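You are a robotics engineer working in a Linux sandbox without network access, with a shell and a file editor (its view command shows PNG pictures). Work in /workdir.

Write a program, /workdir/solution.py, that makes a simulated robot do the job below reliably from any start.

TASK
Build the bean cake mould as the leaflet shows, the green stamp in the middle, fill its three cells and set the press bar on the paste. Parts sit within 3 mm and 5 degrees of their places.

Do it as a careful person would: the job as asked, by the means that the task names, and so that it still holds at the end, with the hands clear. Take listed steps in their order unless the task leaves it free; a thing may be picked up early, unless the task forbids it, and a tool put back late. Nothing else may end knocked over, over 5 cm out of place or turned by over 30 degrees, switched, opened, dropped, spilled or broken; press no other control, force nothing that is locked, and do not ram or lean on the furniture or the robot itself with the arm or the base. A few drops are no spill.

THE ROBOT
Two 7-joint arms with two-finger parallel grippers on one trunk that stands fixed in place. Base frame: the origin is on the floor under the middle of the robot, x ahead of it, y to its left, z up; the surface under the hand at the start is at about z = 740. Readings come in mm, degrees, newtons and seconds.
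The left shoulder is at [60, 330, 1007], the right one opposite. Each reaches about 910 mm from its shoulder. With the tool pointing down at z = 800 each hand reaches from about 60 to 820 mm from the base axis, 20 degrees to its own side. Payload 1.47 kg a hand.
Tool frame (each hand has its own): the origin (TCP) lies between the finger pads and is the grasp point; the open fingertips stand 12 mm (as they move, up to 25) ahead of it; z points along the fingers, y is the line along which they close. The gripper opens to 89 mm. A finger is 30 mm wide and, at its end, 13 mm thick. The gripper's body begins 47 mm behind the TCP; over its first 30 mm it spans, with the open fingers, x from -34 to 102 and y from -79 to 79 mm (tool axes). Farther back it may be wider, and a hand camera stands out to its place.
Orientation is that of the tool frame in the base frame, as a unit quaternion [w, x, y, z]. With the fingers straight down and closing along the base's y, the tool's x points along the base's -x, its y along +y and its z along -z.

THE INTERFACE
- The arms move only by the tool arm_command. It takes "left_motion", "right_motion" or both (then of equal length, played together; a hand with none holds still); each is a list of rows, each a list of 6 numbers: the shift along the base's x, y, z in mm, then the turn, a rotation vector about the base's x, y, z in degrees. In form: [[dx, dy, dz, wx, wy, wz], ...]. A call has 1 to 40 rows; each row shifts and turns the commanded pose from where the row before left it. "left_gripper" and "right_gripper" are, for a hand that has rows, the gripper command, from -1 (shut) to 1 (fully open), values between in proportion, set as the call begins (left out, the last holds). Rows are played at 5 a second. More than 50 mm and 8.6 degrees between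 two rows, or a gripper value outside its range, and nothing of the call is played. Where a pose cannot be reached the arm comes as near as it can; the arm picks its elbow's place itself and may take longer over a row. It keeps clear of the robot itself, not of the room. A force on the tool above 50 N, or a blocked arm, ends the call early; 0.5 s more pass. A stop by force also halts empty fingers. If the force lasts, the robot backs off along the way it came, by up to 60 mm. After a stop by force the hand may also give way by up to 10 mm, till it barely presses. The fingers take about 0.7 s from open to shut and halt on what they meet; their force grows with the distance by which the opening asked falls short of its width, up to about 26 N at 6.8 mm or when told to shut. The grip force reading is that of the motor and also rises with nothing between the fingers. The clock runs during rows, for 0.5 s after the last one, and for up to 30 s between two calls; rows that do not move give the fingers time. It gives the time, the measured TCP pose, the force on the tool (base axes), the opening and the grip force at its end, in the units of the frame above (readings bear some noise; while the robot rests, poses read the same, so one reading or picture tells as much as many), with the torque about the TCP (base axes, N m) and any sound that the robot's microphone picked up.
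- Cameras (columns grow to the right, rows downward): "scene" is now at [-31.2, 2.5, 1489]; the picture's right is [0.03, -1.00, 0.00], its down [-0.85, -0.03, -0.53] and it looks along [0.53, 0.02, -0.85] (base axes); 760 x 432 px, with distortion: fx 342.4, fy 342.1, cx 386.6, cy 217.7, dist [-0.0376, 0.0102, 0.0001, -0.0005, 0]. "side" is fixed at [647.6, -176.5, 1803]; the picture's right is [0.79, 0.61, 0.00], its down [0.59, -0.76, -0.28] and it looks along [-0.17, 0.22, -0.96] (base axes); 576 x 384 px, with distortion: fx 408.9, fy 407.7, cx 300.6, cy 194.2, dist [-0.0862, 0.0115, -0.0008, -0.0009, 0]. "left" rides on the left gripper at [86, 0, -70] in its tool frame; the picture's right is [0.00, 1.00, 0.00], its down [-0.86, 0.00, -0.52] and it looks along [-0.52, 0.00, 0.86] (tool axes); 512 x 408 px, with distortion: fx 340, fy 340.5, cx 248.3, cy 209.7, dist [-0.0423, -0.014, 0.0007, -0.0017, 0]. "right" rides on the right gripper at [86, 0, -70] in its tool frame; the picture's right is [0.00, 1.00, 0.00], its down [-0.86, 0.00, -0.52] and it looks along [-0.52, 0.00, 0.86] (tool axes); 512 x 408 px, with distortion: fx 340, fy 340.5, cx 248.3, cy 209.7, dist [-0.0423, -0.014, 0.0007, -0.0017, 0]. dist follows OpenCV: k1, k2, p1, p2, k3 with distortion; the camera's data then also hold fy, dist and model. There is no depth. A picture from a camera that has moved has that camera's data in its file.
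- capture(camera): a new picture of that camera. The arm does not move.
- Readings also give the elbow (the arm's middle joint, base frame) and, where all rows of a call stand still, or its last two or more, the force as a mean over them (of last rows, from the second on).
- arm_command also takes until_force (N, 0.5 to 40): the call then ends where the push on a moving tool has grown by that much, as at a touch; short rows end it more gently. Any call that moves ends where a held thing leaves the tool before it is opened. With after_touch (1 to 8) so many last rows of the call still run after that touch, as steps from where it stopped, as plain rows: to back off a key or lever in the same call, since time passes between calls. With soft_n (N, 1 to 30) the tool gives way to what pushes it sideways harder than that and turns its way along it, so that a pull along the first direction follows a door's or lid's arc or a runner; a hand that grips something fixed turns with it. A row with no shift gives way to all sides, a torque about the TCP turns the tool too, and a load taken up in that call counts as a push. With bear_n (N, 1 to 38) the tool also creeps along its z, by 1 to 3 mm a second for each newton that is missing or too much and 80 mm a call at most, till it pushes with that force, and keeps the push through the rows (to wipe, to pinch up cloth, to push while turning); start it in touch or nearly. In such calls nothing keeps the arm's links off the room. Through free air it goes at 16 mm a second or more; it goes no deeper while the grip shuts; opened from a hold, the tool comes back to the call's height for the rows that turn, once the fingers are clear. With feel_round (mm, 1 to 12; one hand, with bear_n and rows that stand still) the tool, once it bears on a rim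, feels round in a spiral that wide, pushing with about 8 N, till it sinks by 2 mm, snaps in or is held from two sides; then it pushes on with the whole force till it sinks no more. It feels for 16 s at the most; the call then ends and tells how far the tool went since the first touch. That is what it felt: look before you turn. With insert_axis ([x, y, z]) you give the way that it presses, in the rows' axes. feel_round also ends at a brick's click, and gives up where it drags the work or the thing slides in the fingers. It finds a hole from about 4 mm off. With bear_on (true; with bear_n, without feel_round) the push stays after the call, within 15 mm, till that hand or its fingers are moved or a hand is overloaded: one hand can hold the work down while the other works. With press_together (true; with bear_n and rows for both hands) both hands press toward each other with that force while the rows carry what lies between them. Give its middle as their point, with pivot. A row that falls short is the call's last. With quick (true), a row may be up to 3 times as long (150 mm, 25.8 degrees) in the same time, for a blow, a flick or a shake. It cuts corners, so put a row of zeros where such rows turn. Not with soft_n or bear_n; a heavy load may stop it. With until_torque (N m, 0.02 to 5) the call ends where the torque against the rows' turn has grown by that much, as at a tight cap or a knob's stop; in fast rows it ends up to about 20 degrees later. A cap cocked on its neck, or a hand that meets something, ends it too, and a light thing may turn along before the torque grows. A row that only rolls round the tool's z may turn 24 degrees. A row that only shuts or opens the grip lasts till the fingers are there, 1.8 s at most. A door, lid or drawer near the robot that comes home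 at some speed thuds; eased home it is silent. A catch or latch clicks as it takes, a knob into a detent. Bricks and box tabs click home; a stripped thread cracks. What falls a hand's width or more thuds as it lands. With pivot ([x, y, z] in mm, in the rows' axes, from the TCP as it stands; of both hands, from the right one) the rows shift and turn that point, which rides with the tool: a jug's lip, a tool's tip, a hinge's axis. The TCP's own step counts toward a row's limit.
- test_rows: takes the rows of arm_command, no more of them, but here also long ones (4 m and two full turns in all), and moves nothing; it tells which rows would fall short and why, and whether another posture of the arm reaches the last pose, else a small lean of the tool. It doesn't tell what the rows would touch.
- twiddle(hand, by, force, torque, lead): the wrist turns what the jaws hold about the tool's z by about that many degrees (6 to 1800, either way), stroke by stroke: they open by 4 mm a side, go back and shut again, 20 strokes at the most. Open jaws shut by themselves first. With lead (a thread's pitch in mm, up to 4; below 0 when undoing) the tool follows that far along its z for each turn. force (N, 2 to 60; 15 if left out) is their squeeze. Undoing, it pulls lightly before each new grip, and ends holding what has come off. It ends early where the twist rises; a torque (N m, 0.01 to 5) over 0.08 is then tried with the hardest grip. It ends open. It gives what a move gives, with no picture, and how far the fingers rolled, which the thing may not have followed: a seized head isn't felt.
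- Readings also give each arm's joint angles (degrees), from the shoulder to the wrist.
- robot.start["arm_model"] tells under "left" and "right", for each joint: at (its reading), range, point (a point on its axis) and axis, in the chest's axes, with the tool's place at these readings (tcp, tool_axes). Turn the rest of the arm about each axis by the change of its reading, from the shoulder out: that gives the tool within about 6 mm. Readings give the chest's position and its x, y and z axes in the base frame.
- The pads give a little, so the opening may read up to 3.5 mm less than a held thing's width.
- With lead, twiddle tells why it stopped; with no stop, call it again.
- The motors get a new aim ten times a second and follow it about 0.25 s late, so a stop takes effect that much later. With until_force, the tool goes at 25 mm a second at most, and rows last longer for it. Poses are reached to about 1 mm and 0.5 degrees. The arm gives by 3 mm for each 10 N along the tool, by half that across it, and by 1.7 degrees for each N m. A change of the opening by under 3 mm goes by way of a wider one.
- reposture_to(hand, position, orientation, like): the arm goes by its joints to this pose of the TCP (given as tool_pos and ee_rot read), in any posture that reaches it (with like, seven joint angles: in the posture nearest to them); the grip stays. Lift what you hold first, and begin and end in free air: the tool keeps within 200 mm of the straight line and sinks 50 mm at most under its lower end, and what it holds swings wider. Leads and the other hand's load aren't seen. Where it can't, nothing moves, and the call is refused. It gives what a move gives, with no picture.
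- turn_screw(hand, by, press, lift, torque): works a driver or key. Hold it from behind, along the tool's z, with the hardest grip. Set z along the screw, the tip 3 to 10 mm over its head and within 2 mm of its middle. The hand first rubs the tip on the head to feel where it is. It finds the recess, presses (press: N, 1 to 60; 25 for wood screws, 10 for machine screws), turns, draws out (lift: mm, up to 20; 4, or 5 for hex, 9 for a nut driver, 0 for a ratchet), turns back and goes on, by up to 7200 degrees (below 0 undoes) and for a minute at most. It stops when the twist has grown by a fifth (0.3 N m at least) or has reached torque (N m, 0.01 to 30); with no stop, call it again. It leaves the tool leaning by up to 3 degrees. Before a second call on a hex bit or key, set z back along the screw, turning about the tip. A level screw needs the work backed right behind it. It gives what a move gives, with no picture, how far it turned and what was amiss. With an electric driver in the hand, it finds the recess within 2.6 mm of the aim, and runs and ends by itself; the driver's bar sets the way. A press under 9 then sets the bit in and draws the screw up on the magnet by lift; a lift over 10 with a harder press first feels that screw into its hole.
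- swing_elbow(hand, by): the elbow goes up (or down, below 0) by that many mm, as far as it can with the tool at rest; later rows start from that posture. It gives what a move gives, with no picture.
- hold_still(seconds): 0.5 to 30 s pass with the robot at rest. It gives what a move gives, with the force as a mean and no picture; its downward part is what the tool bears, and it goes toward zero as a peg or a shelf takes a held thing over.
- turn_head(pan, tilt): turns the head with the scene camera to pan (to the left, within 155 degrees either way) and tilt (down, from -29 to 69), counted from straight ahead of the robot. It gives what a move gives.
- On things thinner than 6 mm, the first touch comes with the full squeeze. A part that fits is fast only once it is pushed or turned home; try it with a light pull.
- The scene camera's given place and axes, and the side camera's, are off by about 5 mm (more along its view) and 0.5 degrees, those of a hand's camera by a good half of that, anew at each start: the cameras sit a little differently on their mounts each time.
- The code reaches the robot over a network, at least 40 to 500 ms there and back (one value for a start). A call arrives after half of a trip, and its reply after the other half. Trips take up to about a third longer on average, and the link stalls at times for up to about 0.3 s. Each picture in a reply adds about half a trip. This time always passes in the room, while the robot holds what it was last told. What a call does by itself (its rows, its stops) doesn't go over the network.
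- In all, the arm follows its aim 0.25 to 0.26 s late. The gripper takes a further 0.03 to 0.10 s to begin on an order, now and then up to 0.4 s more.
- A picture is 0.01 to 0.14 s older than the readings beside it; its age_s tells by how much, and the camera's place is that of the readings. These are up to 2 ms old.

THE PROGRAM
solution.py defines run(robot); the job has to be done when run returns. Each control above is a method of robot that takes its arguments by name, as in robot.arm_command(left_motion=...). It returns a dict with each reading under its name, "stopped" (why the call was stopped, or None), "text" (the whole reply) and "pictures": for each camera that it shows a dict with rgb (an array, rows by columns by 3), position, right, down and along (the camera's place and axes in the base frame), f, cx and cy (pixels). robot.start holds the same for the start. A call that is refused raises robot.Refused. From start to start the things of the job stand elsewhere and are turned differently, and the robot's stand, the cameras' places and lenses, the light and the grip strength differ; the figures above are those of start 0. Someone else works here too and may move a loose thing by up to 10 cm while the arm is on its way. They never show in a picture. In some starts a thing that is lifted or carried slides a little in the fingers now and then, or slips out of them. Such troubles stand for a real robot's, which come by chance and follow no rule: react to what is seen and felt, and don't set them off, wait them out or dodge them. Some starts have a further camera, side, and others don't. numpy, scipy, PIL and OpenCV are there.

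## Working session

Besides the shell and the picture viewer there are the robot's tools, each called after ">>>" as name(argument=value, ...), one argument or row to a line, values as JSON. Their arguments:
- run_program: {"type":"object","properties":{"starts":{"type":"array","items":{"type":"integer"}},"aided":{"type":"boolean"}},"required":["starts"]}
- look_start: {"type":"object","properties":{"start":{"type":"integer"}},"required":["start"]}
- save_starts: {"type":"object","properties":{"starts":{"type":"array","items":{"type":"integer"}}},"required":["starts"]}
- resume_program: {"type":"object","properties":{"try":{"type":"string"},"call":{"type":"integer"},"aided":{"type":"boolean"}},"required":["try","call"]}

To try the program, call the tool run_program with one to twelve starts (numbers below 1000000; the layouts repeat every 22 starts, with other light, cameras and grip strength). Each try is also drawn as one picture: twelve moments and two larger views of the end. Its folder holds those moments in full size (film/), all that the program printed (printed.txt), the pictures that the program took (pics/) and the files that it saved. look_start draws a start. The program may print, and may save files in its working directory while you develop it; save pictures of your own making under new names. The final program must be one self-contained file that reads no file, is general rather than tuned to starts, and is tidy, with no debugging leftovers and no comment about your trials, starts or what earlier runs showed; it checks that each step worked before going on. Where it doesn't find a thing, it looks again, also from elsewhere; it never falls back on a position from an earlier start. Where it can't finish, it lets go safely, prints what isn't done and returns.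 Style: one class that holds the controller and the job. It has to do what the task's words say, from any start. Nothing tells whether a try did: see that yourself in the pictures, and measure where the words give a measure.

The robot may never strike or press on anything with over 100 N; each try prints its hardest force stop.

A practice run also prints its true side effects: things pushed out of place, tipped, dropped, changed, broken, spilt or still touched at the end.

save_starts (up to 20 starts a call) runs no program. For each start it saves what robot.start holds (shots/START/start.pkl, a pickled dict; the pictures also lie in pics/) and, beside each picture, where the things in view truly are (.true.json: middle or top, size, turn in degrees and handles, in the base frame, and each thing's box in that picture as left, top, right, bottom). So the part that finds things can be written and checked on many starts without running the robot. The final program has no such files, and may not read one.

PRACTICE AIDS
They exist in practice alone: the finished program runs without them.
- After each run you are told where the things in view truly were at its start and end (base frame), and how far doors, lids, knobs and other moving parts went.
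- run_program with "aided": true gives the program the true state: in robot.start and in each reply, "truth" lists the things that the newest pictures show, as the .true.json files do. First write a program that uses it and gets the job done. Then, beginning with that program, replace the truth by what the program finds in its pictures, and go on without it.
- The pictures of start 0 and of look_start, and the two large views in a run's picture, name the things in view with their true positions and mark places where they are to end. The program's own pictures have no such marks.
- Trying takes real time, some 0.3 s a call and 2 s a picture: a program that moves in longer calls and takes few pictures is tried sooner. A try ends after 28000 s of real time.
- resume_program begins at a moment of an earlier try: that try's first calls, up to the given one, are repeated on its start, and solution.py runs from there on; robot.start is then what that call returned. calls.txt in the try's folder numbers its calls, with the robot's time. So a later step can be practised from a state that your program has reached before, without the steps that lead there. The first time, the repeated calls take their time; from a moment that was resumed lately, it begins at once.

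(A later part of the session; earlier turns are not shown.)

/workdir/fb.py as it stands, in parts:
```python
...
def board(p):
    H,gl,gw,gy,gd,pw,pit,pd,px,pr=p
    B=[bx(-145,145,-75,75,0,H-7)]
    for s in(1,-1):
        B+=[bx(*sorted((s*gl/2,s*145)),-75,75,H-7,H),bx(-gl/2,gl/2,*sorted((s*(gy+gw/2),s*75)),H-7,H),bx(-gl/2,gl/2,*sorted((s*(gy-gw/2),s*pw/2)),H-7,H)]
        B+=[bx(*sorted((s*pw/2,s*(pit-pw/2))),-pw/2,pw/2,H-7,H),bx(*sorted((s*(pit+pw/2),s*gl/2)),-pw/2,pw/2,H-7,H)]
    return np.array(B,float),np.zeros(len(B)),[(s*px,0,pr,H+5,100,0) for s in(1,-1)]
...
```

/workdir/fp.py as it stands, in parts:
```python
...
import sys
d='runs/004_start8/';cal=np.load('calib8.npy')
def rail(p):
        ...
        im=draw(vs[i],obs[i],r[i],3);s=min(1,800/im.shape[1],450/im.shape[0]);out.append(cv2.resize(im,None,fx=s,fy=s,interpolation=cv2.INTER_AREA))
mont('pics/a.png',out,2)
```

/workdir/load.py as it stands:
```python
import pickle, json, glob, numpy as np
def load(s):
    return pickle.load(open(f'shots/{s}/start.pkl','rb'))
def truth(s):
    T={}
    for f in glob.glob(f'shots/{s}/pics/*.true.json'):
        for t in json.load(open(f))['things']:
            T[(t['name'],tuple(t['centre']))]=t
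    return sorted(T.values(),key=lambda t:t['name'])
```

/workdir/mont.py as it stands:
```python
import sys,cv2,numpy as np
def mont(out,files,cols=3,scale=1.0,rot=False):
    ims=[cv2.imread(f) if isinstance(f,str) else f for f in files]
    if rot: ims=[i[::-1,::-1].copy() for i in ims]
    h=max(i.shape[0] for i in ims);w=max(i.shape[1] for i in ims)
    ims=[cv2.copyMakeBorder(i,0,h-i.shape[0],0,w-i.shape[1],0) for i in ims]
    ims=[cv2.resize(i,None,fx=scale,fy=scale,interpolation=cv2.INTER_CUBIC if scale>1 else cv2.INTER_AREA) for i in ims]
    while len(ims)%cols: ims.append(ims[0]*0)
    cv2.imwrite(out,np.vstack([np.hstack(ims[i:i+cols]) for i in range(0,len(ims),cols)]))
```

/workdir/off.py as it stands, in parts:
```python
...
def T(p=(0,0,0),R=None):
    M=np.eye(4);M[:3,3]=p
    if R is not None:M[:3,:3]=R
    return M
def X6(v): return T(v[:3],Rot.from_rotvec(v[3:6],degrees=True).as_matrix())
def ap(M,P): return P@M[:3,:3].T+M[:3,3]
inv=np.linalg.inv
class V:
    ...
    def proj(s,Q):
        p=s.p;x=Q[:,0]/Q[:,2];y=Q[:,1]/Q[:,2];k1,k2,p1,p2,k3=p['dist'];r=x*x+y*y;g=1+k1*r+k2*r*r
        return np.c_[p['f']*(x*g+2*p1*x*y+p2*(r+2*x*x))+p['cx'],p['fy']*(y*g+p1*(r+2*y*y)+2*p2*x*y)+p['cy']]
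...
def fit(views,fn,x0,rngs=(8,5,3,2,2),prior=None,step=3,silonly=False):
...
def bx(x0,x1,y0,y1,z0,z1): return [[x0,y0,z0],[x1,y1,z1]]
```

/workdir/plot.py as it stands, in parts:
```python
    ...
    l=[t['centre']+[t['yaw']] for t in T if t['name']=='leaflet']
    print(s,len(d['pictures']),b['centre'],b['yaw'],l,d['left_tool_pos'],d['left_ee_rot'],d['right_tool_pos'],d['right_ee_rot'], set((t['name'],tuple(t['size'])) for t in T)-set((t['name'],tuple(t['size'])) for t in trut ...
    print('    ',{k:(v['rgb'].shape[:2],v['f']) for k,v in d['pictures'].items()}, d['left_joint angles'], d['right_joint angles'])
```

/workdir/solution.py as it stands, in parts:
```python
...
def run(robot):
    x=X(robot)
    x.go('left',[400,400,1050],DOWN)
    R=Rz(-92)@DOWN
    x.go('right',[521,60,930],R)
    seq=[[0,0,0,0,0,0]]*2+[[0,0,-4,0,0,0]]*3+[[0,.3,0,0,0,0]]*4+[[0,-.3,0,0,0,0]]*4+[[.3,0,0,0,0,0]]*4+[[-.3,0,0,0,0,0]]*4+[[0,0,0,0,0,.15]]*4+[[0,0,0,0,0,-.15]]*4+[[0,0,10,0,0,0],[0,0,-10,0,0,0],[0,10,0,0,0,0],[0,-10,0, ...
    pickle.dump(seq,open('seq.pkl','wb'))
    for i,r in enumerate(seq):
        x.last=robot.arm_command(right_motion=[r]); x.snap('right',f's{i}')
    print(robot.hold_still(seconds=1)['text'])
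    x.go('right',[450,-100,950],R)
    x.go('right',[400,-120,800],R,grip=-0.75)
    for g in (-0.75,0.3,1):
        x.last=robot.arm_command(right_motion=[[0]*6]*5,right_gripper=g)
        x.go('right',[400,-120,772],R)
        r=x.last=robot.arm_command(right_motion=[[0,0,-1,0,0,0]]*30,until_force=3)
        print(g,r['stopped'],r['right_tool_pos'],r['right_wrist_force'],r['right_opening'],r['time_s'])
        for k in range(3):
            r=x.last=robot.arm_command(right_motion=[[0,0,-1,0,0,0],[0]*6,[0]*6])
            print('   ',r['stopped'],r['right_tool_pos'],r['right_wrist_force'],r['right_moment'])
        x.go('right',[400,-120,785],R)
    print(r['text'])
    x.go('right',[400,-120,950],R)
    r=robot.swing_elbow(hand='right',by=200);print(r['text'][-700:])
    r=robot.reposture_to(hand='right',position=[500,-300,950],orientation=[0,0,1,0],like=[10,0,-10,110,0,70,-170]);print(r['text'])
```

```bash
cd /workdir; grep -A4 -E "^(-0.75|0.3|1) " runs/005_start8/printed.txt | cut -c1-220; cat > fs.py <<'E'
from off import *
exec(open('fb.py').read().split("def fn")[0].split("d='runs")[0]);exec("def board"+open('fb.py').read().split("def board")[1].split("def fn")[0])
d='runs/005_start8/';cal=np.load('calib8.npy');seq=pickle.load(open(d+'seq.pkl','rb'));m=board(cal[16:26])
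W=T(cal[:3],Rot.from_euler('z',cal[3],degrees=True).as_matrix());cmd=np.zeros(6);C0=T([86.2,0,-69.2],Rot.from_matrix(np.array([[0,1,0],[-.8563,0,-.5165],[-.5165,0,.8563]]).T).as_matrix())
def d6(A,B): return np.r_[A[:3,3]-B[:3,3],Rot.from_matrix(A[:3,:3]@B[:3,:3].T).as_rotvec(degrees=True)]
import io,contextlib
for i,r in enumerate(seq):
    v=V(d+f's{i}.pkl');cmd+=r;E=X6(cal[4:10])
    with contextlib.redirect_stdout(io.StringIO()): y,_,_=fit([v],lambda y:(m,[inv(v.M@E@X6(y))@W]),np.zeros(6),rngs=(4,2,2),step=4)
    vis=v.M@E@X6(y)@inv(E)@inv(C0);cam=v.M@inv(C0)
    if i==0:v0=vis;c0=cam
    print(i,str(cmd[[0,1,2,5]]).ljust(26),'cam-cmd',d6(cam,c0)-cmd,'vis-cam',d6(vis,v0)-d6(cam,c0),'tool-cam',np.round(v.r['right_tool_pos']-cam[:3,3],1))
E
python3 fs.py | tr -s ' '
```

```text
-0.75 stopped in row 9 (right hand): the force on the tool changed by as much as was asked; the commanded pose now lies on the row's line, as far along as the tool got [400.5, -118.8, 765.0] [-1.4, 0.0, 0.5] 10.4 47.1
    None [401.9, -118.9, 765.0] [-1.0, -0.2, 2.0] [0.02, -0.03, 0.03]
    None [402.0, -118.9, 764.9] [-1.4, -0.6, 3.0] [0.04, 0.03, 0.02]
    None [401.4, -118.8, 762.6] [-2.4, 1.4, -0.3] [0.0, 0.03, 0.05]
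right [ 400 -120  785] err [ 0.1  1.  -1. ] [-0.01 -0.32 -0.27] None [91.2, 13.8, -57.2, 142.9, 22.2, 31.2, -72.2]
--
0.3 stopped in row 4 (right hand): the force on the tool changed by as much as was asked; the commanded pose now lies on the row's line, as far along as the tool got [400.2, -121.1, 770.5] [-0.7, -0.8, 1.2] 57.6 55.8
    None [400.1, -120.8, 770.3] [-1.1, -1.9, 3.6] [0.0, -0.11, -0.04]
    None [400.1, -120.8, 770.3] [-1.5, -2.0, 2.4] [0.03, -0.15, -0.08]
    None [400.4, -120.8, 770.0] [-2.6, -3.3, 5.8] [-0.01, -0.27, -0.12]
right [ 400 -120  785] err [-0.5  1.9 -2.6] [0.33 0.32 0.38] None [89.5, 13.7, -55.5, 142.6, 22.9, 31.6, -73.3]
--
1 stopped in row 4 (right hand): the force on the tool changed by as much as was asked; the commanded pose now lies on the row's line, as far along as the tool got [403.3, -119.0, 776.1] [-0.1, -1.5, 1.7] 89.3 64.1
    None [404.4, -118.7, 775.3] [0.0, -1.7, 3.4] [-0.01, -0.15, -0.04]
    None [404.9, -118.7, 775.0] [0.5, -0.9, 4.3] [-0.01, -0.22, 0.0]
    None [404.7, -118.7, 774.9] [0.7, -0.1, 5.0] [0.02, -0.26, -0.03]
right [ 400 -120  785] err [-1.7  0.  -2.7] [-0.08  0.24  0.06] None [89.5, 13.6, -55.6, 142.8, 21.8, 31.6, -72.3]
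0 [0. 0. 0. 0.] cam-cmd [0. 0. 0. 0. 0. 0.] vis-cam [0. 0. 0. 0. 0. 0.] tool-cam [-0.3 -0.4 -0.1]
1 [0. 0. 0. 0.] cam-cmd [-0. -0.01 -0.09 -0.01 0.01 0. ] vis-cam [-0.07 -0.05 0.06 0. -0.02 0. ] tool-cam [-0.3 -0.4 -0. ]
2 [ 0. 0. -4. 0.] cam-cmd [ 0.19 -0.14 -0.35 -0.03 0.04 0.03] vis-cam [-0.07 0.14 -0.19 0.03 0.03 -0.02] tool-cam [-0.4 0.1 -0.3]
3 [ 0. 0. -8. 0.] cam-cmd [-0.03 0.09 -0.38 -0.01 0.02 0. ] vis-cam [ 0.04 -0.22 0.05 0.06 -0.04 0.01] tool-cam [-0.1 0. -0.2]
4 [ 0. 0. -12. 0.] cam-cmd [ 0.49 0.19 -0.19 -0.01 0.02 0.01] vis-cam [-0.21 -0.13 0.11 -0.01 -0.03 0. ] tool-cam [-0.4 -0.3 -0.1]
5 [ 0. 0.3 -12. 0. ] cam-cmd [ 0.5 -0.09 -0.22 0.01 0.01 0.01] vis-cam [-0.1 -0.15 0.11 -0.01 0.02 -0. ] tool-cam [-0.4 -0.3 -0.2]
6 [ 0. 0.6 -12. 0. ] cam-cmd [-0.7 0.39 -0.29 -0.01 -0.01 -0.01] vis-cam [ 0.03 0.21 0.2 -0.01 0.05 0.01] tool-cam [-0.2 -0.1 -0. ]
7 [ 0. 0.9 -12. 0. ] cam-cmd [-0.61 -0. -0.2 -0. -0. -0.01] vis-cam [ 0.08 0.23 0.17 -0.01 0.08 0. ] tool-cam [-0.3 0. -0. ]
8 [ 0. 1.2 -12. 0. ] cam-cmd [-0.6 -0.31 -0.29 -0.01 -0.01 -0.01] vis-cam [ 0.05 0.31 0.23 -0.02 0.07 0.01] tool-cam [-0.2 0. -0. ]
9 [ 0. 0.9 -12. 0. ] cam-cmd [ 0.2 0.21 -0.01 0.01 0.01 0.01] vis-cam [ 0.08 0.11 -0.07 0.01 0. 0.01] tool-cam [ 0.1 -0.1 -0.2]
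10 [ 0. 0.6 -12. 0. ] cam-cmd [ 0.39 -0.31 -0.39 -0.01 0.01 -0. ] vis-cam [ 0.01 -0.15 0.2 -0. 0.03 0.01] tool-cam [-0.3 -0.5 -0. ]
11 [ 0. 0.3 -12. 0. ] cam-cmd [ 0.4 0.1 -0.3 -0. 0.01 0. ] vis-cam [ 0.05 -0.3 0.16 0.02 0.05 0.01] tool-cam [-0.3 -0.5 -0. ]
12 [ 0. -0. -12. 0.] cam-cmd [ 0.4 0.39 -0.29 -0. 0.01 0.01] vis-cam [-0.03 -0.28 0.12 0.01 0.03 0.01] tool-cam [-0.3 -0.5 -0. ]
13 [ 0.3 -0. -12. 0. ] cam-cmd [ 0.1 0.4 -0.3 -0. 0.01 0. ] vis-cam [-0.09 -0.29 0.13 0.01 0. 0.01] tool-cam [-0.3 -0.5 -0. ]
14 [ 0.6 -0. -12. 0. ] cam-cmd [-0.21 0.4 -0.3 -0. 0.01 0. ] vis-cam [-0.15 -0.28 0.13 0.01 -0.02 0.01] tool-cam [-0.3 -0.5 -0. ]
15 [ 0.9 -0. -12. 0. ] cam-cmd [ 0.5 0.41 -0.01 0.01 0.01 0.01] vis-cam [ 0.11 -0.34 -0.09 0.04 0.06 -0. ] tool-cam [-0.3 -0.1 -0.2]
16 [ 1.2 -0. -12. 0. ] cam-cmd [ 0.09 0.4 -0.1 0. 0.01 0. ] vis-cam [ 0.11 -0.39 -0.07 0.04 0.04 0. ] tool-cam [-0.2 -0.1 -0.3]
17 [ 0.9 -0. -12. 0. ] cam-cmd [ 0.4 0.4 -0. 0. -0. -0. ] vis-cam [ 0.12 -0.37 -0.12 0.04 0.04 0.01] tool-cam [-0.2 -0.1 -0.3]
18 [ 0.6 -0. -12. 0. ] cam-cmd [ 0.7 0.4 -0. 0. -0. -0. ] vis-cam [ 0.1 -0.36 -0.13 0.04 0.04 0. ] tool-cam [-0.2 -0.1 -0.3]
19 [ 0.3 -0. -12. 0. ] cam-cmd [ 1. 0.4 -0. 0. 0. 0. ] vis-cam [ 0.12 -0.36 -0.13 0.04 0.05 0. ] tool-cam [-0.2 -0.1 -0.3]
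20 [ -0. -0. -12. 0.] cam-cmd [ 0.21 0.29 -0.19 -0.01 0.01 0.01] vis-cam [ 0.11 -0.17 -0.03 0. 0.02 -0.01] tool-cam [-0.3 -0.4 -0. ]
21 [ -0. -0. -12. 0.15] cam-cmd [ 0.22 0.3 -0.1 0. 0. -0.13] vis-cam [ 0. -0.14 -0.07 0.01 -0.02 -0. ] tool-cam [-0.2 -0.3 -0. ]
22 [ -0. -0. -12. 0.3] cam-cmd [ 0.23 0.3 -0.1 0. 0.01 -0.28] vis-cam [ 0.19 -0.09 -0.08 -0. 0.04 -0.01] tool-cam [-0.2 -0.4 -0. ]
23 [ -0. -0. -12. 0.45] cam-cmd [ 0.23 0.3 -0.1 0. 0.01 -0.43] vis-cam [ 0.11 -0.11 -0.09 -0. 0.02 -0.01] tool-cam [-0.2 -0.4 -0. ]
24 [ -0. -0. -12. 0.6] cam-cmd [ 0.17 0.27 -0.19 -0.01 0. -0.08] vis-cam [ 0.24 -0.16 -0.03 0. 0.03 -0. ] tool-cam [-0.2 -0.4 -0. ]
25 [ -0. -0. -12. 0.45] cam-cmd [ 0.07 0.27 -0.1 -0. 0. 0.06] vis-cam [ 0.35 -0.17 -0.1 0.01 0.05 -0.01] tool-cam [-0.1 -0.3 -0. ]
26 [ -0. -0. -12. 0.3] cam-cmd [ 0.25 0.41 -0.01 0. 0.01 -0.33] vis-cam [ 0.07 -0.27 -0.16 0.02 0.03 0.03] tool-cam [-0.4 -0.4 -0.1]
27 [ -0. -0. -12. 0.15] cam-cmd [ 0.27 0.29 -0.09 -0.01 0.01 -0.16] vis-cam [-0.07 -0.11 -0.21 0. -0.02 0.03] tool-cam [-0.3 -0.3 -0.1]
28 [ -0. -0. -12. -0.] cam-cmd [ 0.22 0.19 0.72 -0.01 -0.01 0. ] vis-cam [ 0.2 0.22 0.2 -0.02 0.06 0.01] tool-cam [-0.2 0. -0. ]
29 [-0. -0. -2. -0.] cam-cmd [ 0.3 -0.51 0.22 -0.01 -0.01 -0.01] vis-cam [ 0.18 -0.36 -0.06 0. -0.04 -0.01] tool-cam [ 0.2 -0.5 -0.5]
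30 [ -0. -0. -12. -0.] cam-cmd [ 0.55 0.47 1.14 -0.02 0.02 -0.02] vis-cam [-0.04 -0.13 -0.17 0.01 -0.05 0.01] tool-cam [-0.1 -0.4 -0.2]
31 [ -0. 10. -12. -0.] cam-cmd [-0.32 0.27 1.54 -0.03 -0. -0.01] vis-cam [ 0.17 -0.37 0.05 0.04 -0.01 -0.01] tool-cam [ 0.1 -0.3 -0.3]
32 [ -0. 0. -12. -0.] cam-cmd [-0.44 0.34 0.95 0.04 0.01 0.05] vis-cam [ 0.15 -0.11 0.05 0.02 0.03 -0.03] tool-cam [-0.2 -0.2 -0.3]
33 [ 10. 0. -12. -0.] cam-cmd [-1.2 -0.35 1.06 -0.04 0.03 0.03] vis-cam [-0.13 -0.02 0.12 0.03 -0.06 0.02] tool-cam [-0.3 0. -0.1]
34 [ 0. 0. -12. -0.] cam-cmd [-1.3 -0.39 -0.42 0.01 -0. -0. ] vis-cam [ 0.22 0.07 0.13 -0.02 0.09 -0. ] tool-cam [-0.2 -0.3 -0.1]
35 [ 0. 0. -42. -0.] cam-cmd [-0.27 -1.33 0.54 -0.03 0.01 -0.03] vis-cam [0.21 0.1 0.24 0.08 0.1 0.01] tool-cam [-0.2 0.1 0. ]
36 [ 0. 0. -42. -0.] cam-cmd [-0.59 -1.1 0.5 0. -0.01 0. ] vis-cam [ 0.17 -0.33 -0.04 0.05 0.17 -0. ] tool-cam [-0.4 -0.3 -0.3]
37 [ 0. 0. -12. -0.] cam-cmd [-1.13 -0.58 0.67 0.02 -0.05 0.01] vis-cam [ 0.45 -0.06 -0.16 -0.03 0.16 -0.02] tool-cam [-0.1 -0.4 -0.5]
38 [ 0. 0. -12. -0.] cam-cmd [-1.09 -0.52 0.43 -0.02 0. 0.01] vis-cam [ 0.54 -0.03 -0.05 -0. 0.16 -0.01] tool-cam [-0. -0.3 -0.3]
```

```bash
cd /workdir; cat > fs2.py <<'E'
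from off import *
d='runs/005_start8/';seq=pickle.load(open(d+'seq.pkl','rb'));cmd=np.zeros(6)
C0=T([86.2,0,-69.2],Rot.from_matrix(np.array([[0,1,0],[-.8563,0,-.5165],[-.5165,0,.8563]]).T).as_matrix())
for i,r in enumerate(seq):
    p,rd=pickle.load(open(d+f's{i}.pkl','rb'));cmd+=r
    M=T(p['position'],Rot.from_matrix(np.array([p['right'],p['down'],p['along']]).T).as_matrix())@inv(C0)
    print(i,np.round(cmd[[0,1,2,5]],2).tolist(),M[:3,3],Rot.from_matrix(M[:3,:3]@np.diag([-1,1,-1])).as_rotvec(degrees=True),rd['right_joint angles'])
E
python3 fs2.py | tr -s ' ' | cut -c1-140; head -3 runs/005_start8/printed.txt
```

```text
0 [0.0, 0.0, 0.0, 0.0] [520.82 61. 929.82] [ -0.03 0.22 -91.92] [76.1, 37.2, -49.4, 84.4, 29.1, 71.8, -64.8]
1 [0.0, 0.0, 0.0, 0.0] [520.81 60.99 929.73] [ -0.04 0.22 -91.92] [76.1, 37.2, -49.4, 84.4, 29.1, 71.8, -64.8]
2 [0.0, 0.0, -4.0, 0.0] [521.01 60.86 925.47] [ -0.09 0.23 -91.9 ] [76.0, 37.5, -49.2, 84.8, 29.3, 71.2, -64.9]
3 [0.0, 0.0, -8.0, 0.0] [520.79 61.09 921.44] [ -0.05 0.23 -91.92] [75.9, 37.6, -49.0, 85.1, 29.4, 70.7, -65.0]
4 [0.0, 0.0, -12.0, 0.0] [521.31 61.19 917.63] [ -0.05 0.23 -91.91] [75.9, 37.8, -48.8, 85.4, 29.5, 70.2, -65.1]
5 [0.0, 0.3, -12.0, 0.0] [521.31 61.21 917.6 ] [ -0.03 0.24 -91.91] [75.9, 37.8, -48.8, 85.5, 29.5, 70.2, -65.1]
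6 [0.0, 0.6, -12.0, 0.0] [520.11 61.99 917.53] [ -0.03 0.21 -91.93] [76.1, 37.7, -48.8, 85.5, 29.5, 70.1, -65.0]
7 [0.0, 0.9, -12.0, 0.0] [520.21 61.9 917.62] [ -0.03 0.22 -91.93] [76.1, 37.7, -48.8, 85.5, 29.5, 70.2, -65.0]
8 [0.0, 1.2, -12.0, 0.0] [520.21 61.9 917.53] [ -0.03 0.21 -91.93] [76.1, 37.7, -48.8, 85.5, 29.5, 70.2, -65.0]
9 [0.0, 0.9, -12.0, 0.0] [521.01 62.11 917.81] [ -0.03 0.24 -91.91] [75.8, 37.9, -48.7, 85.3, 29.5, 70.3, -65.0]
10 [0.0, 0.6, -12.0, 0.0] [521.2 61.29 917.43] [ -0.04 0.23 -91.92] [75.9, 37.8, -48.7, 85.5, 29.5, 70.2, -65.1]
11 [0.0, 0.3, -12.0, 0.0] [521.21 61.4 917.52] [ -0.03 0.23 -91.92] [75.9, 37.8, -48.7, 85.5, 29.5, 70.2, -65.1]
12 [0.0, -0.0, -12.0, 0.0] [521.22 61.39 917.53] [ -0.04 0.22 -91.92] [75.9, 37.8, -48.7, 85.5, 29.5, 70.2, -65.1]
13 [0.3, -0.0, -12.0, 0.0] [521.21 61.4 917.52] [ -0.03 0.23 -91.92] [75.9, 37.8, -48.7, 85.5, 29.5, 70.2, -65.1]
14 [0.6, -0.0, -12.0, 0.0] [521.2 61.4 917.52] [ -0.04 0.23 -91.92] [75.9, 37.8, -48.7, 85.5, 29.5, 70.2, -65.1]
15 [0.9, -0.0, -12.0, 0.0] [522.21 61.41 917.81] [ -0.03 0.24 -91.92] [75.6, 37.9, -48.6, 85.2, 29.5, 70.3, -65.2]
16 [1.2, -0.0, -12.0, 0.0] [522.11 61.4 917.72] [ -0.03 0.23 -91.92] [75.7, 37.9, -48.6, 85.2, 29.5, 70.3, -65.1]
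17 [0.9, -0.0, -12.0, 0.0] [522.12 61.4 917.82] [ -0.03 0.23 -91.92] [75.7, 37.9, -48.6, 85.2, 29.5, 70.3, -65.1]
18 [0.6, -0.0, -12.0, 0.0] [522.12 61.4 917.82] [ -0.03 0.23 -91.92] [75.7, 37.9, -48.6, 85.2, 29.5, 70.3, -65.1]
19 [0.3, -0.0, -12.0, 0.0] [522.12 61.4 917.82] [ -0.03 0.23 -91.92] [75.7, 37.9, -48.6, 85.2, 29.5, 70.3, -65.1]
20 [-0.0, -0.0, -12.0, 0.0] [521.03 61.29 917.63] [ -0.04 0.22 -91.91] [75.9, 37.7, -48.7, 85.5, 29.4, 70.1, -65.1]
21 [-0.0, -0.0, -12.0, 0.15] [521.04 61.3 917.72] [ -0.03 0.23 -91.9 ] [75.8, 37.8, -48.7, 85.5, 29.4, 70.2, -65.1]
22 [-0.0, -0.0, -12.0, 0.3] [521.04 61.3 917.72] [ -0.03 0.23 -91.9 ] [75.8, 37.8, -48.7, 85.5, 29.4, 70.2, -65.1]
23 [-0.0, -0.0, -12.0, 0.45] [521.04 61.3 917.72] [ -0.03 0.23 -91.9 ] [75.8, 37.8, -48.7, 85.5, 29.4, 70.2, -65.1]
24 [-0.0, -0.0, -12.0, 0.6] [520.99 61.27 917.63] [ -0.04 0.22 -91.41] [75.8, 37.7, -48.6, 85.5, 29.4, 70.1, -65.5]
25 [-0.0, -0.0, -12.0, 0.45] [520.89 61.28 917.72] [ -0.03 0.22 -91.41] [75.8, 37.7, -48.6, 85.5, 29.4, 70.1, -65.5]
26 [-0.0, -0.0, -12.0, 0.3] [521.06 61.41 917.81] [ -0.03 0.24 -91.95] [75.8, 37.7, -48.6, 85.5, 29.4, 70.1, -65.0]
27 [-0.0, -0.0, -12.0, 0.15] [521.09 61.29 917.73] [ -0.04 0.22 -91.93] [75.8, 37.7, -48.6, 85.5, 29.4, 70.1, -65.1]
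28 [-0.0, -0.0, -12.0, -0.0] [521.03 61.19 918.53] [ -0.03 0.21 -91.92] [75.8, 37.7, -48.7, 85.4, 29.3, 70.3, -65.0]
29 [-0.0, -0.0, -2.0, -0.0] [521.12 60.49 928.03] [ -0.03 0.21 -91.93] [75.7, 37.0, -48.8, 84.7, 28.7, 71.3, -64.7]
30 [-0.0, -0.0, -12.0, -0.0] [521.37 61.47 918.96] [ -0.06 0.22 -91.94] [75.5, 37.6, -48.3, 85.2, 29.1, 70.3, -64.8]
31 [-0.0, 10.0, -12.0, -0.0] [520.5 71.27 919.36] [ -0.04 0.2 -91.94] [75.1, 38.6, -47.6, 83.3, 29.2, 71.0, -63.9]
32 [-0.0, 0.0, -12.0, -0.0] [520.38 61.34 918.77] [ -0.01 0.26 -91.88] [75.4, 37.2, -47.9, 85.6, 28.7, 70.0, -64.7]
33 [10.0, 0.0, -12.0, -0.0] [529.62 60.65 918.88] [ -0.08 0.22 -91.9 ] [74.7, 39.4, -49.2, 83.2, 30.6, 71.5, -65.9]
34 [0.0, 0.0, -12.0, -0.0] [519.51 60.61 917.4 ] [ -0.02 0.23 -91.93] [76.7, 37.8, -49.6, 86.0, 29.9, 70.1, -65.4]
35 [0.0, 0.0, -42.0, -0.0] [520.55 59.67 888.36] [ -0.06 0.21 -91.96] [76.0, 39.2, -47.9, 88.3, 31.0, 66.4, -66.2]
36 [0.0, 0.0, -42.0, -0.0] [520.23 59.9 888.32] [ -0.02 0.22 -91.92] [76.1, 39.2, -47.9, 88.5, 31.0, 66.4, -66.2]
37 [0.0, 0.0, -12.0, -0.0] [519.69 60.42 918.49] [ 0.02 0.2 -91.92] [76.0, 37.2, -48.5, 86.1, 29.0, 69.8, -64.9]
38 [0.0, 0.0, -12.0, -0.0] [519.72 60.48 918.25] [ -0.04 0.21 -91.92] [75.9, 37.3, -48.4, 85.9, 29.0, 69.9, -64.9]
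left [ 400  400 1050] err [-2.   0.9 -1.3] [-0.23  0.   -0.11] None [33.9, -33.5, -35.1, 127.7, -18.5, 81.3, -173.6]
right [521  60 930] err [-0.3  0.6 -0.4] [-0.24  0.09  0.06] None [76.0, 37.5, -49.5, 84.0, 28.9, 72.1, -64.6]
time_s: 39.5
```

```bash
cd /workdir; cat > ff.py <<'E'
from off import *
d='runs/004_start8/';cal=np.load('calib8.npy')
C0=T([86.2,0,-69.2],Rot.from_matrix(np.array([[0,1,0],[-.8563,0,-.5165],[-.5165,0,.8563]]).T).as_matrix())
def tip(o): return 12+np.sqrt(55**2-(o/2-9)**2)-42.04
def boxes(o):
    t=tip(o);B=[]
    for s in(1,-1):
        for x,y0,y1,z0,z1 in[(15,0,6.5,-42,0),(9,6.5,13,-42,-2),(16,0,30,-75,-36)]:
            B.append(bx(-x,x,*sorted((s*(o/2+y0),s*(o/2+y1))),t+z0,t+z1))
    return np.array(B)
def wire(im,v,M,B,z):
    for lo,hi in B:
        c=np.array(list(itertools.product(*zip(lo,hi))))
        for i in range(8):
            for b in(1,2,4):
                if not i&b:
                    Q=ap(M,np.linspace(c[i],c[i|b],8));Q=Q[(abs(Q[:,:2])<Q[:,2:]).all(1)]
                    if len(Q)>1: cv2.polylines(im,[((v.proj(Q)+.5)*z).astype(int)],False,(0,255,0),1)
out=[]
for i in(0,2,3):
    v=V(d+f'own{i}.pkl');im=cv2.resize((255*(v.im[:,:,::-1]/255)**.55).astype(np.uint8),None,fx=3,fy=3,interpolation=cv2.INTER_CUBIC)
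    wire(im,v,inv(C0@X6(cal[4:10])),boxes(v.r['right_opening']),3);x=[340,240,200][(0,2,3).index(i)]*3;out.append(im[690:,x:x+510][::-1,::-1])
for n in('02','04','13'):
    v=V(d+f'grip{n}.pkl');im=cv2.resize((255*(v.im[:,:,::-1]/255)**.55).astype(np.uint8),None,fx=3,fy=3,interpolation=cv2.INTER_CUBIC)
    q=v.r['right_ee_rot'];W=T(v.r['right_tool_pos'],Rot.from_quat([*q[1:],q[0]]).as_matrix())
    wire(im,v,inv(v.M@X6(cal[10:16]))@W,list(boxes(v.r['right_opening']))+[bx(-34,34,-52,52,-130,-47),bx(-9,9,-79,79,-85,-40),bx(72,102,-15,15,-95,-60)],3);out.append(im[360:894,330:840][::-1,::-1])
mont('pics/a.png',out,3)
E
python3 ff.py; python3 - <<'E'
import sys; sys.path.insert(0,'/workdir')
from load import *
import cv2,itertools
def poly(t):
    a=np.radians(t['yaw']);u=np.array([np.cos(a),np.sin(a)]);v=np.array([-u[1],u[0]]);L,W=t['size'][:2]
    return np.array([t['centre'][:2]+i*u*L/2+j*v*W/2 for i,j in ((1,1),(1,-1),(-1,-1),(-1,1))],np.float32)
G=[]
for s in range(22):
    for a,b in itertools.combinations(truth(s),2):
        A,B=poly(a),poly(b);g=min(min(-cv2.pointPolygonTest(A,tuple(map(float,p)),True) for p in B),min(-cv2.pointPolygonTest(B,tuple(map(float,p)),True) for p in A))
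        if 0<g<21: G.append((round(g),s,a['name'].split()[-1],b['name'].split()[-1]))
print(sorted(G))
E
```

```text
[(2, 18, 'block', 'tray'), (3, 21, 'block', 'tray'), (11, 17, 'block', 'tray'), (14, 1, 'bar', 'stamp'), (15, 17, 'board', 'bar'), (16, 21, 'board', 'rail'), (16, 21, 'slat', 'rail'), (17, 12, 'slat', 'bar'), (17, 18, 'slat', 'bar'), (17, 21, 'rail', 'rail'), (18, 7, 'board', 'bar'), (18, 12, 'stamp', 'stamp'), (18, 16, 'stamp', 'board'), (18, 19, 'board', 'stamp'), (19, 4, 'slat', 'rail'), (19, 14, 'leaflet', 'bar'), (19, 18, 'tray', 'stamp'), (19, 20, 'stamp', 'tray'), (20, 1, 'block', 'stamp'), (20, 4, 'block', 'stamp'), (20, 4, 'rail', 'rail'), (20, 8, 'tray', 'bar'), (20, 10, 'block', 'stamp'), (20, 11, 'block', 'tray'), (21, 5, 'leaflet', 'bar'), (21, 11, 'stamp', 'tray'), (21, 13, 'block', 'bar'), (21, 16, 'block', 'stamp')]
```

View /workdir/pics/a.png

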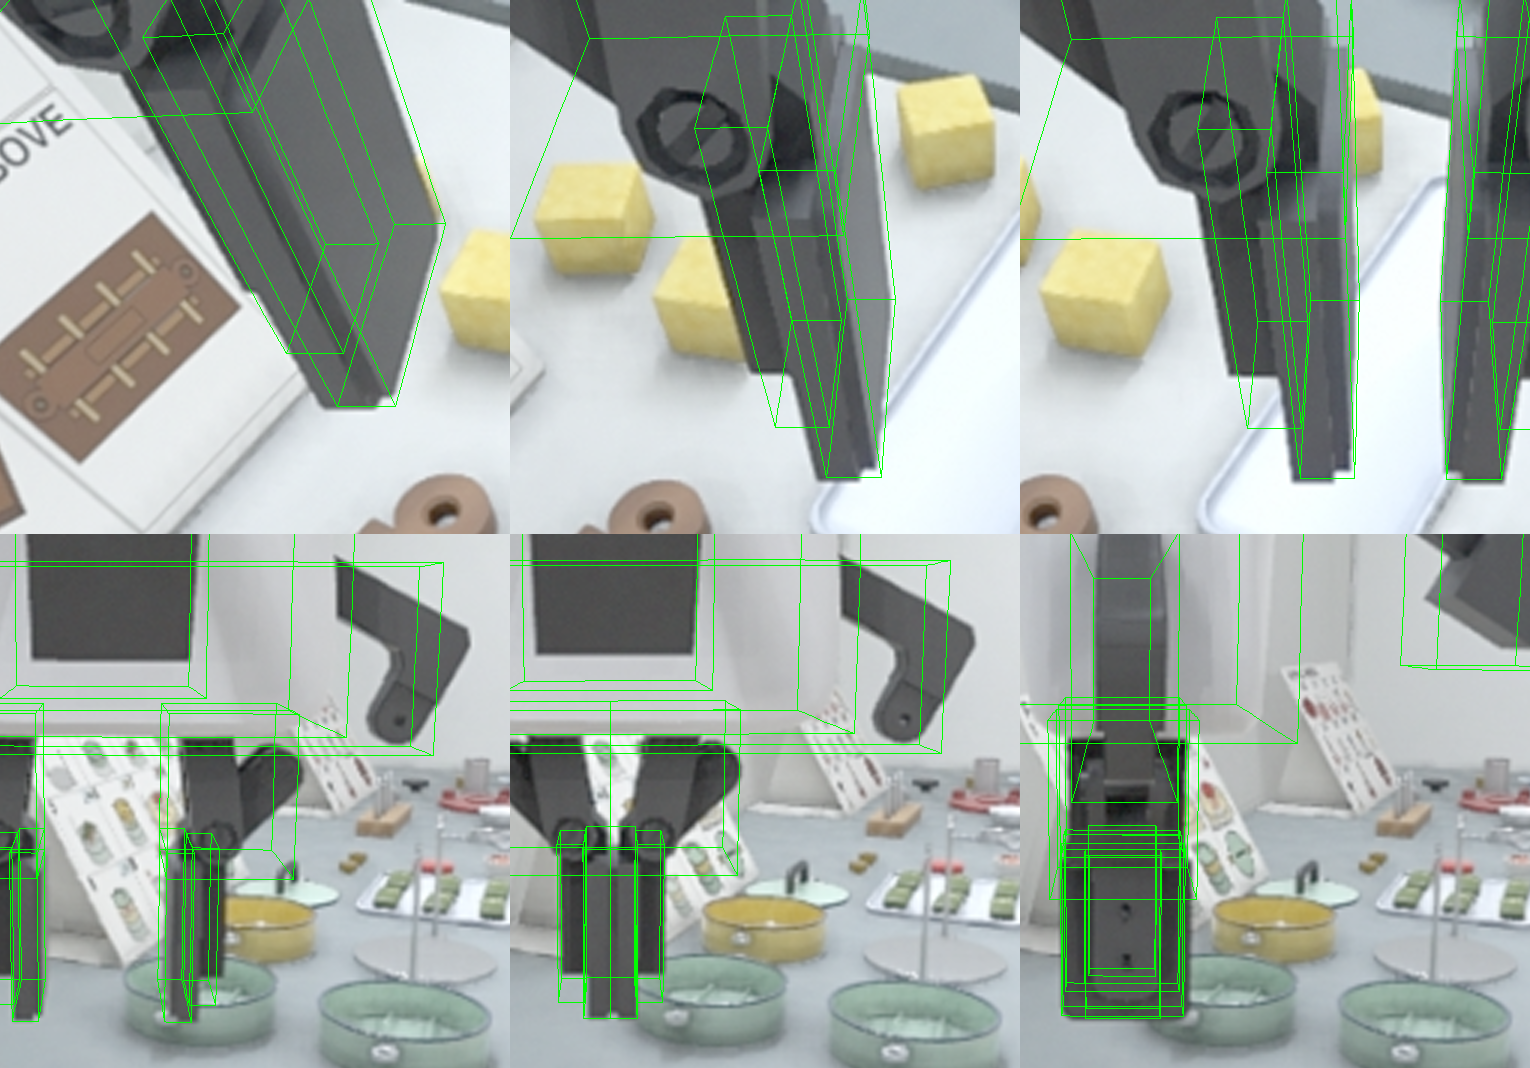

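```bash
cd /workdir; cat > ff2.py <<'E'
from off import *
import io,contextlib
from load import load
d='runs/004_start8/';cal=np.load('calib8.npy')
C0=T([86.2,0,-69.2],Rot.from_matrix(np.array([[0,1,0],[-.8563,0,-.5165],[-.5165,0,.8563]]).T).as_matrix())
def tip(o): return 12+np.sqrt(55**2-(o/2-9)**2)-42.04
def model(p):
    w,y1,zt,rw,y0,rz,bw,y2,bz,yi=p
    return np.array([bx(-w,w,y0,y1,-38,zt),bx(-rw,rw,yi,y0,-38,rz),bx(-bw,bw,y1,y2,-36,bz)]),np.zeros(3),[]
def place(v,o,s,E): 
    M=inv(C0@E)@T([0,s*o/2,tip(o)]); return M@np.diag([s,s,1,1])
vs=[V(d+f'own{i}.pkl') for i in range(4)]
for v in vs:v.dark*=0
vv=[v for v in vs for s in(1,-1)]
p0=[15,7,0,14,2,-1,9,14.5,-9,0]
def fn(x): return model(x[:10]),[place(v,v.r['right_opening'],s,X6(cal[4:10]+x[10:16])) for v in vs for s in(1,-1)]
x,obs,r=fit(vv,fn,p0+[0]*6,rngs=(6,4,3,2,2),prior=np.r_[np.full(10,.1),1,1,1,5,5,5],step=1.5,silonly=True);print(x)
m=model(x[:10]);Es=[]
for s in range(22):
    st=load(s)
    for h in('left','right'):
        pickle.dump((st['pictures'][h],st),open('/tmp/t.pkl','wb'));v=V('/tmp/t.pkl');v.dark*=0
        with contextlib.redirect_stdout(io.StringIO()):
            y,o,rr=fit([v,v],lambda y:(m,[place(v,st[h+'_opening'],s,X6(y)) for s in(1,-1)]),np.zeros(6),rngs=(20,14,8,4,2,2),prior=np.r_[.05,.05,.05,3,3,3],step=1.5,silonly=True)
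        Es.append([*y,np.median(abs(np.concatenate(rr))),st[h+'_opening']])
        if s in(0,8):print(s,h,np.array(Es[-1]))
Es=np.array(Es);print(np.median(Es,0),Es.std(0),abs(Es).max(0));print(Es[:,6])
E
python3 ff2.py
```

```text
med [0.09 0.11 0.23 0.21 0.3  0.31 0.22 0.14]
[16.65  7.07 -0.55 14.01  1.3   0.66  8.55 14.01 -9.53  0.15 -0.63  0.68  0.12  0.51  0.11 -0.14]
0 left [-1.07 -3.74 -4.78  0.39 -0.03 -0.04  0.11 88.8 ]
0 right [ 2.55  0.74  0.28  0.53 -0.28  0.09  0.12 89.2 ]
8 left [ 0.67 -0.08  4.86  0.32  0.35 -0.31  0.11 88.7 ]
8 right [ 0.97 -0.79 -3.58  0.38  0.28 -0.36  0.08 88.8 ]
[ 0.17 -0.98  0.35  0.27  0.04 -0.02  0.11 88.8 ] [1.49 1.5  3.68 0.2  0.4  0.23 0.09 0.15] [ 3.84  3.74  8.87  0.65  2.49  1.21  0.69 89.2 ]
[0.11 0.12 0.1  0.2  0.11 0.18 0.14 0.08 0.11 0.11 0.16 0.11 0.15 0.13 0.14 0.26 0.11 0.08 0.09 0.18 0.11 0.12 0.1  0.11 0.12 0.08 0.09 0.11 0.1  0.11 0.21 0.15 0.21 0.08 0.13 0.16 0.11 0.69 0.13
 0.11 0.23 0.28 0.11 0.1 ]
```

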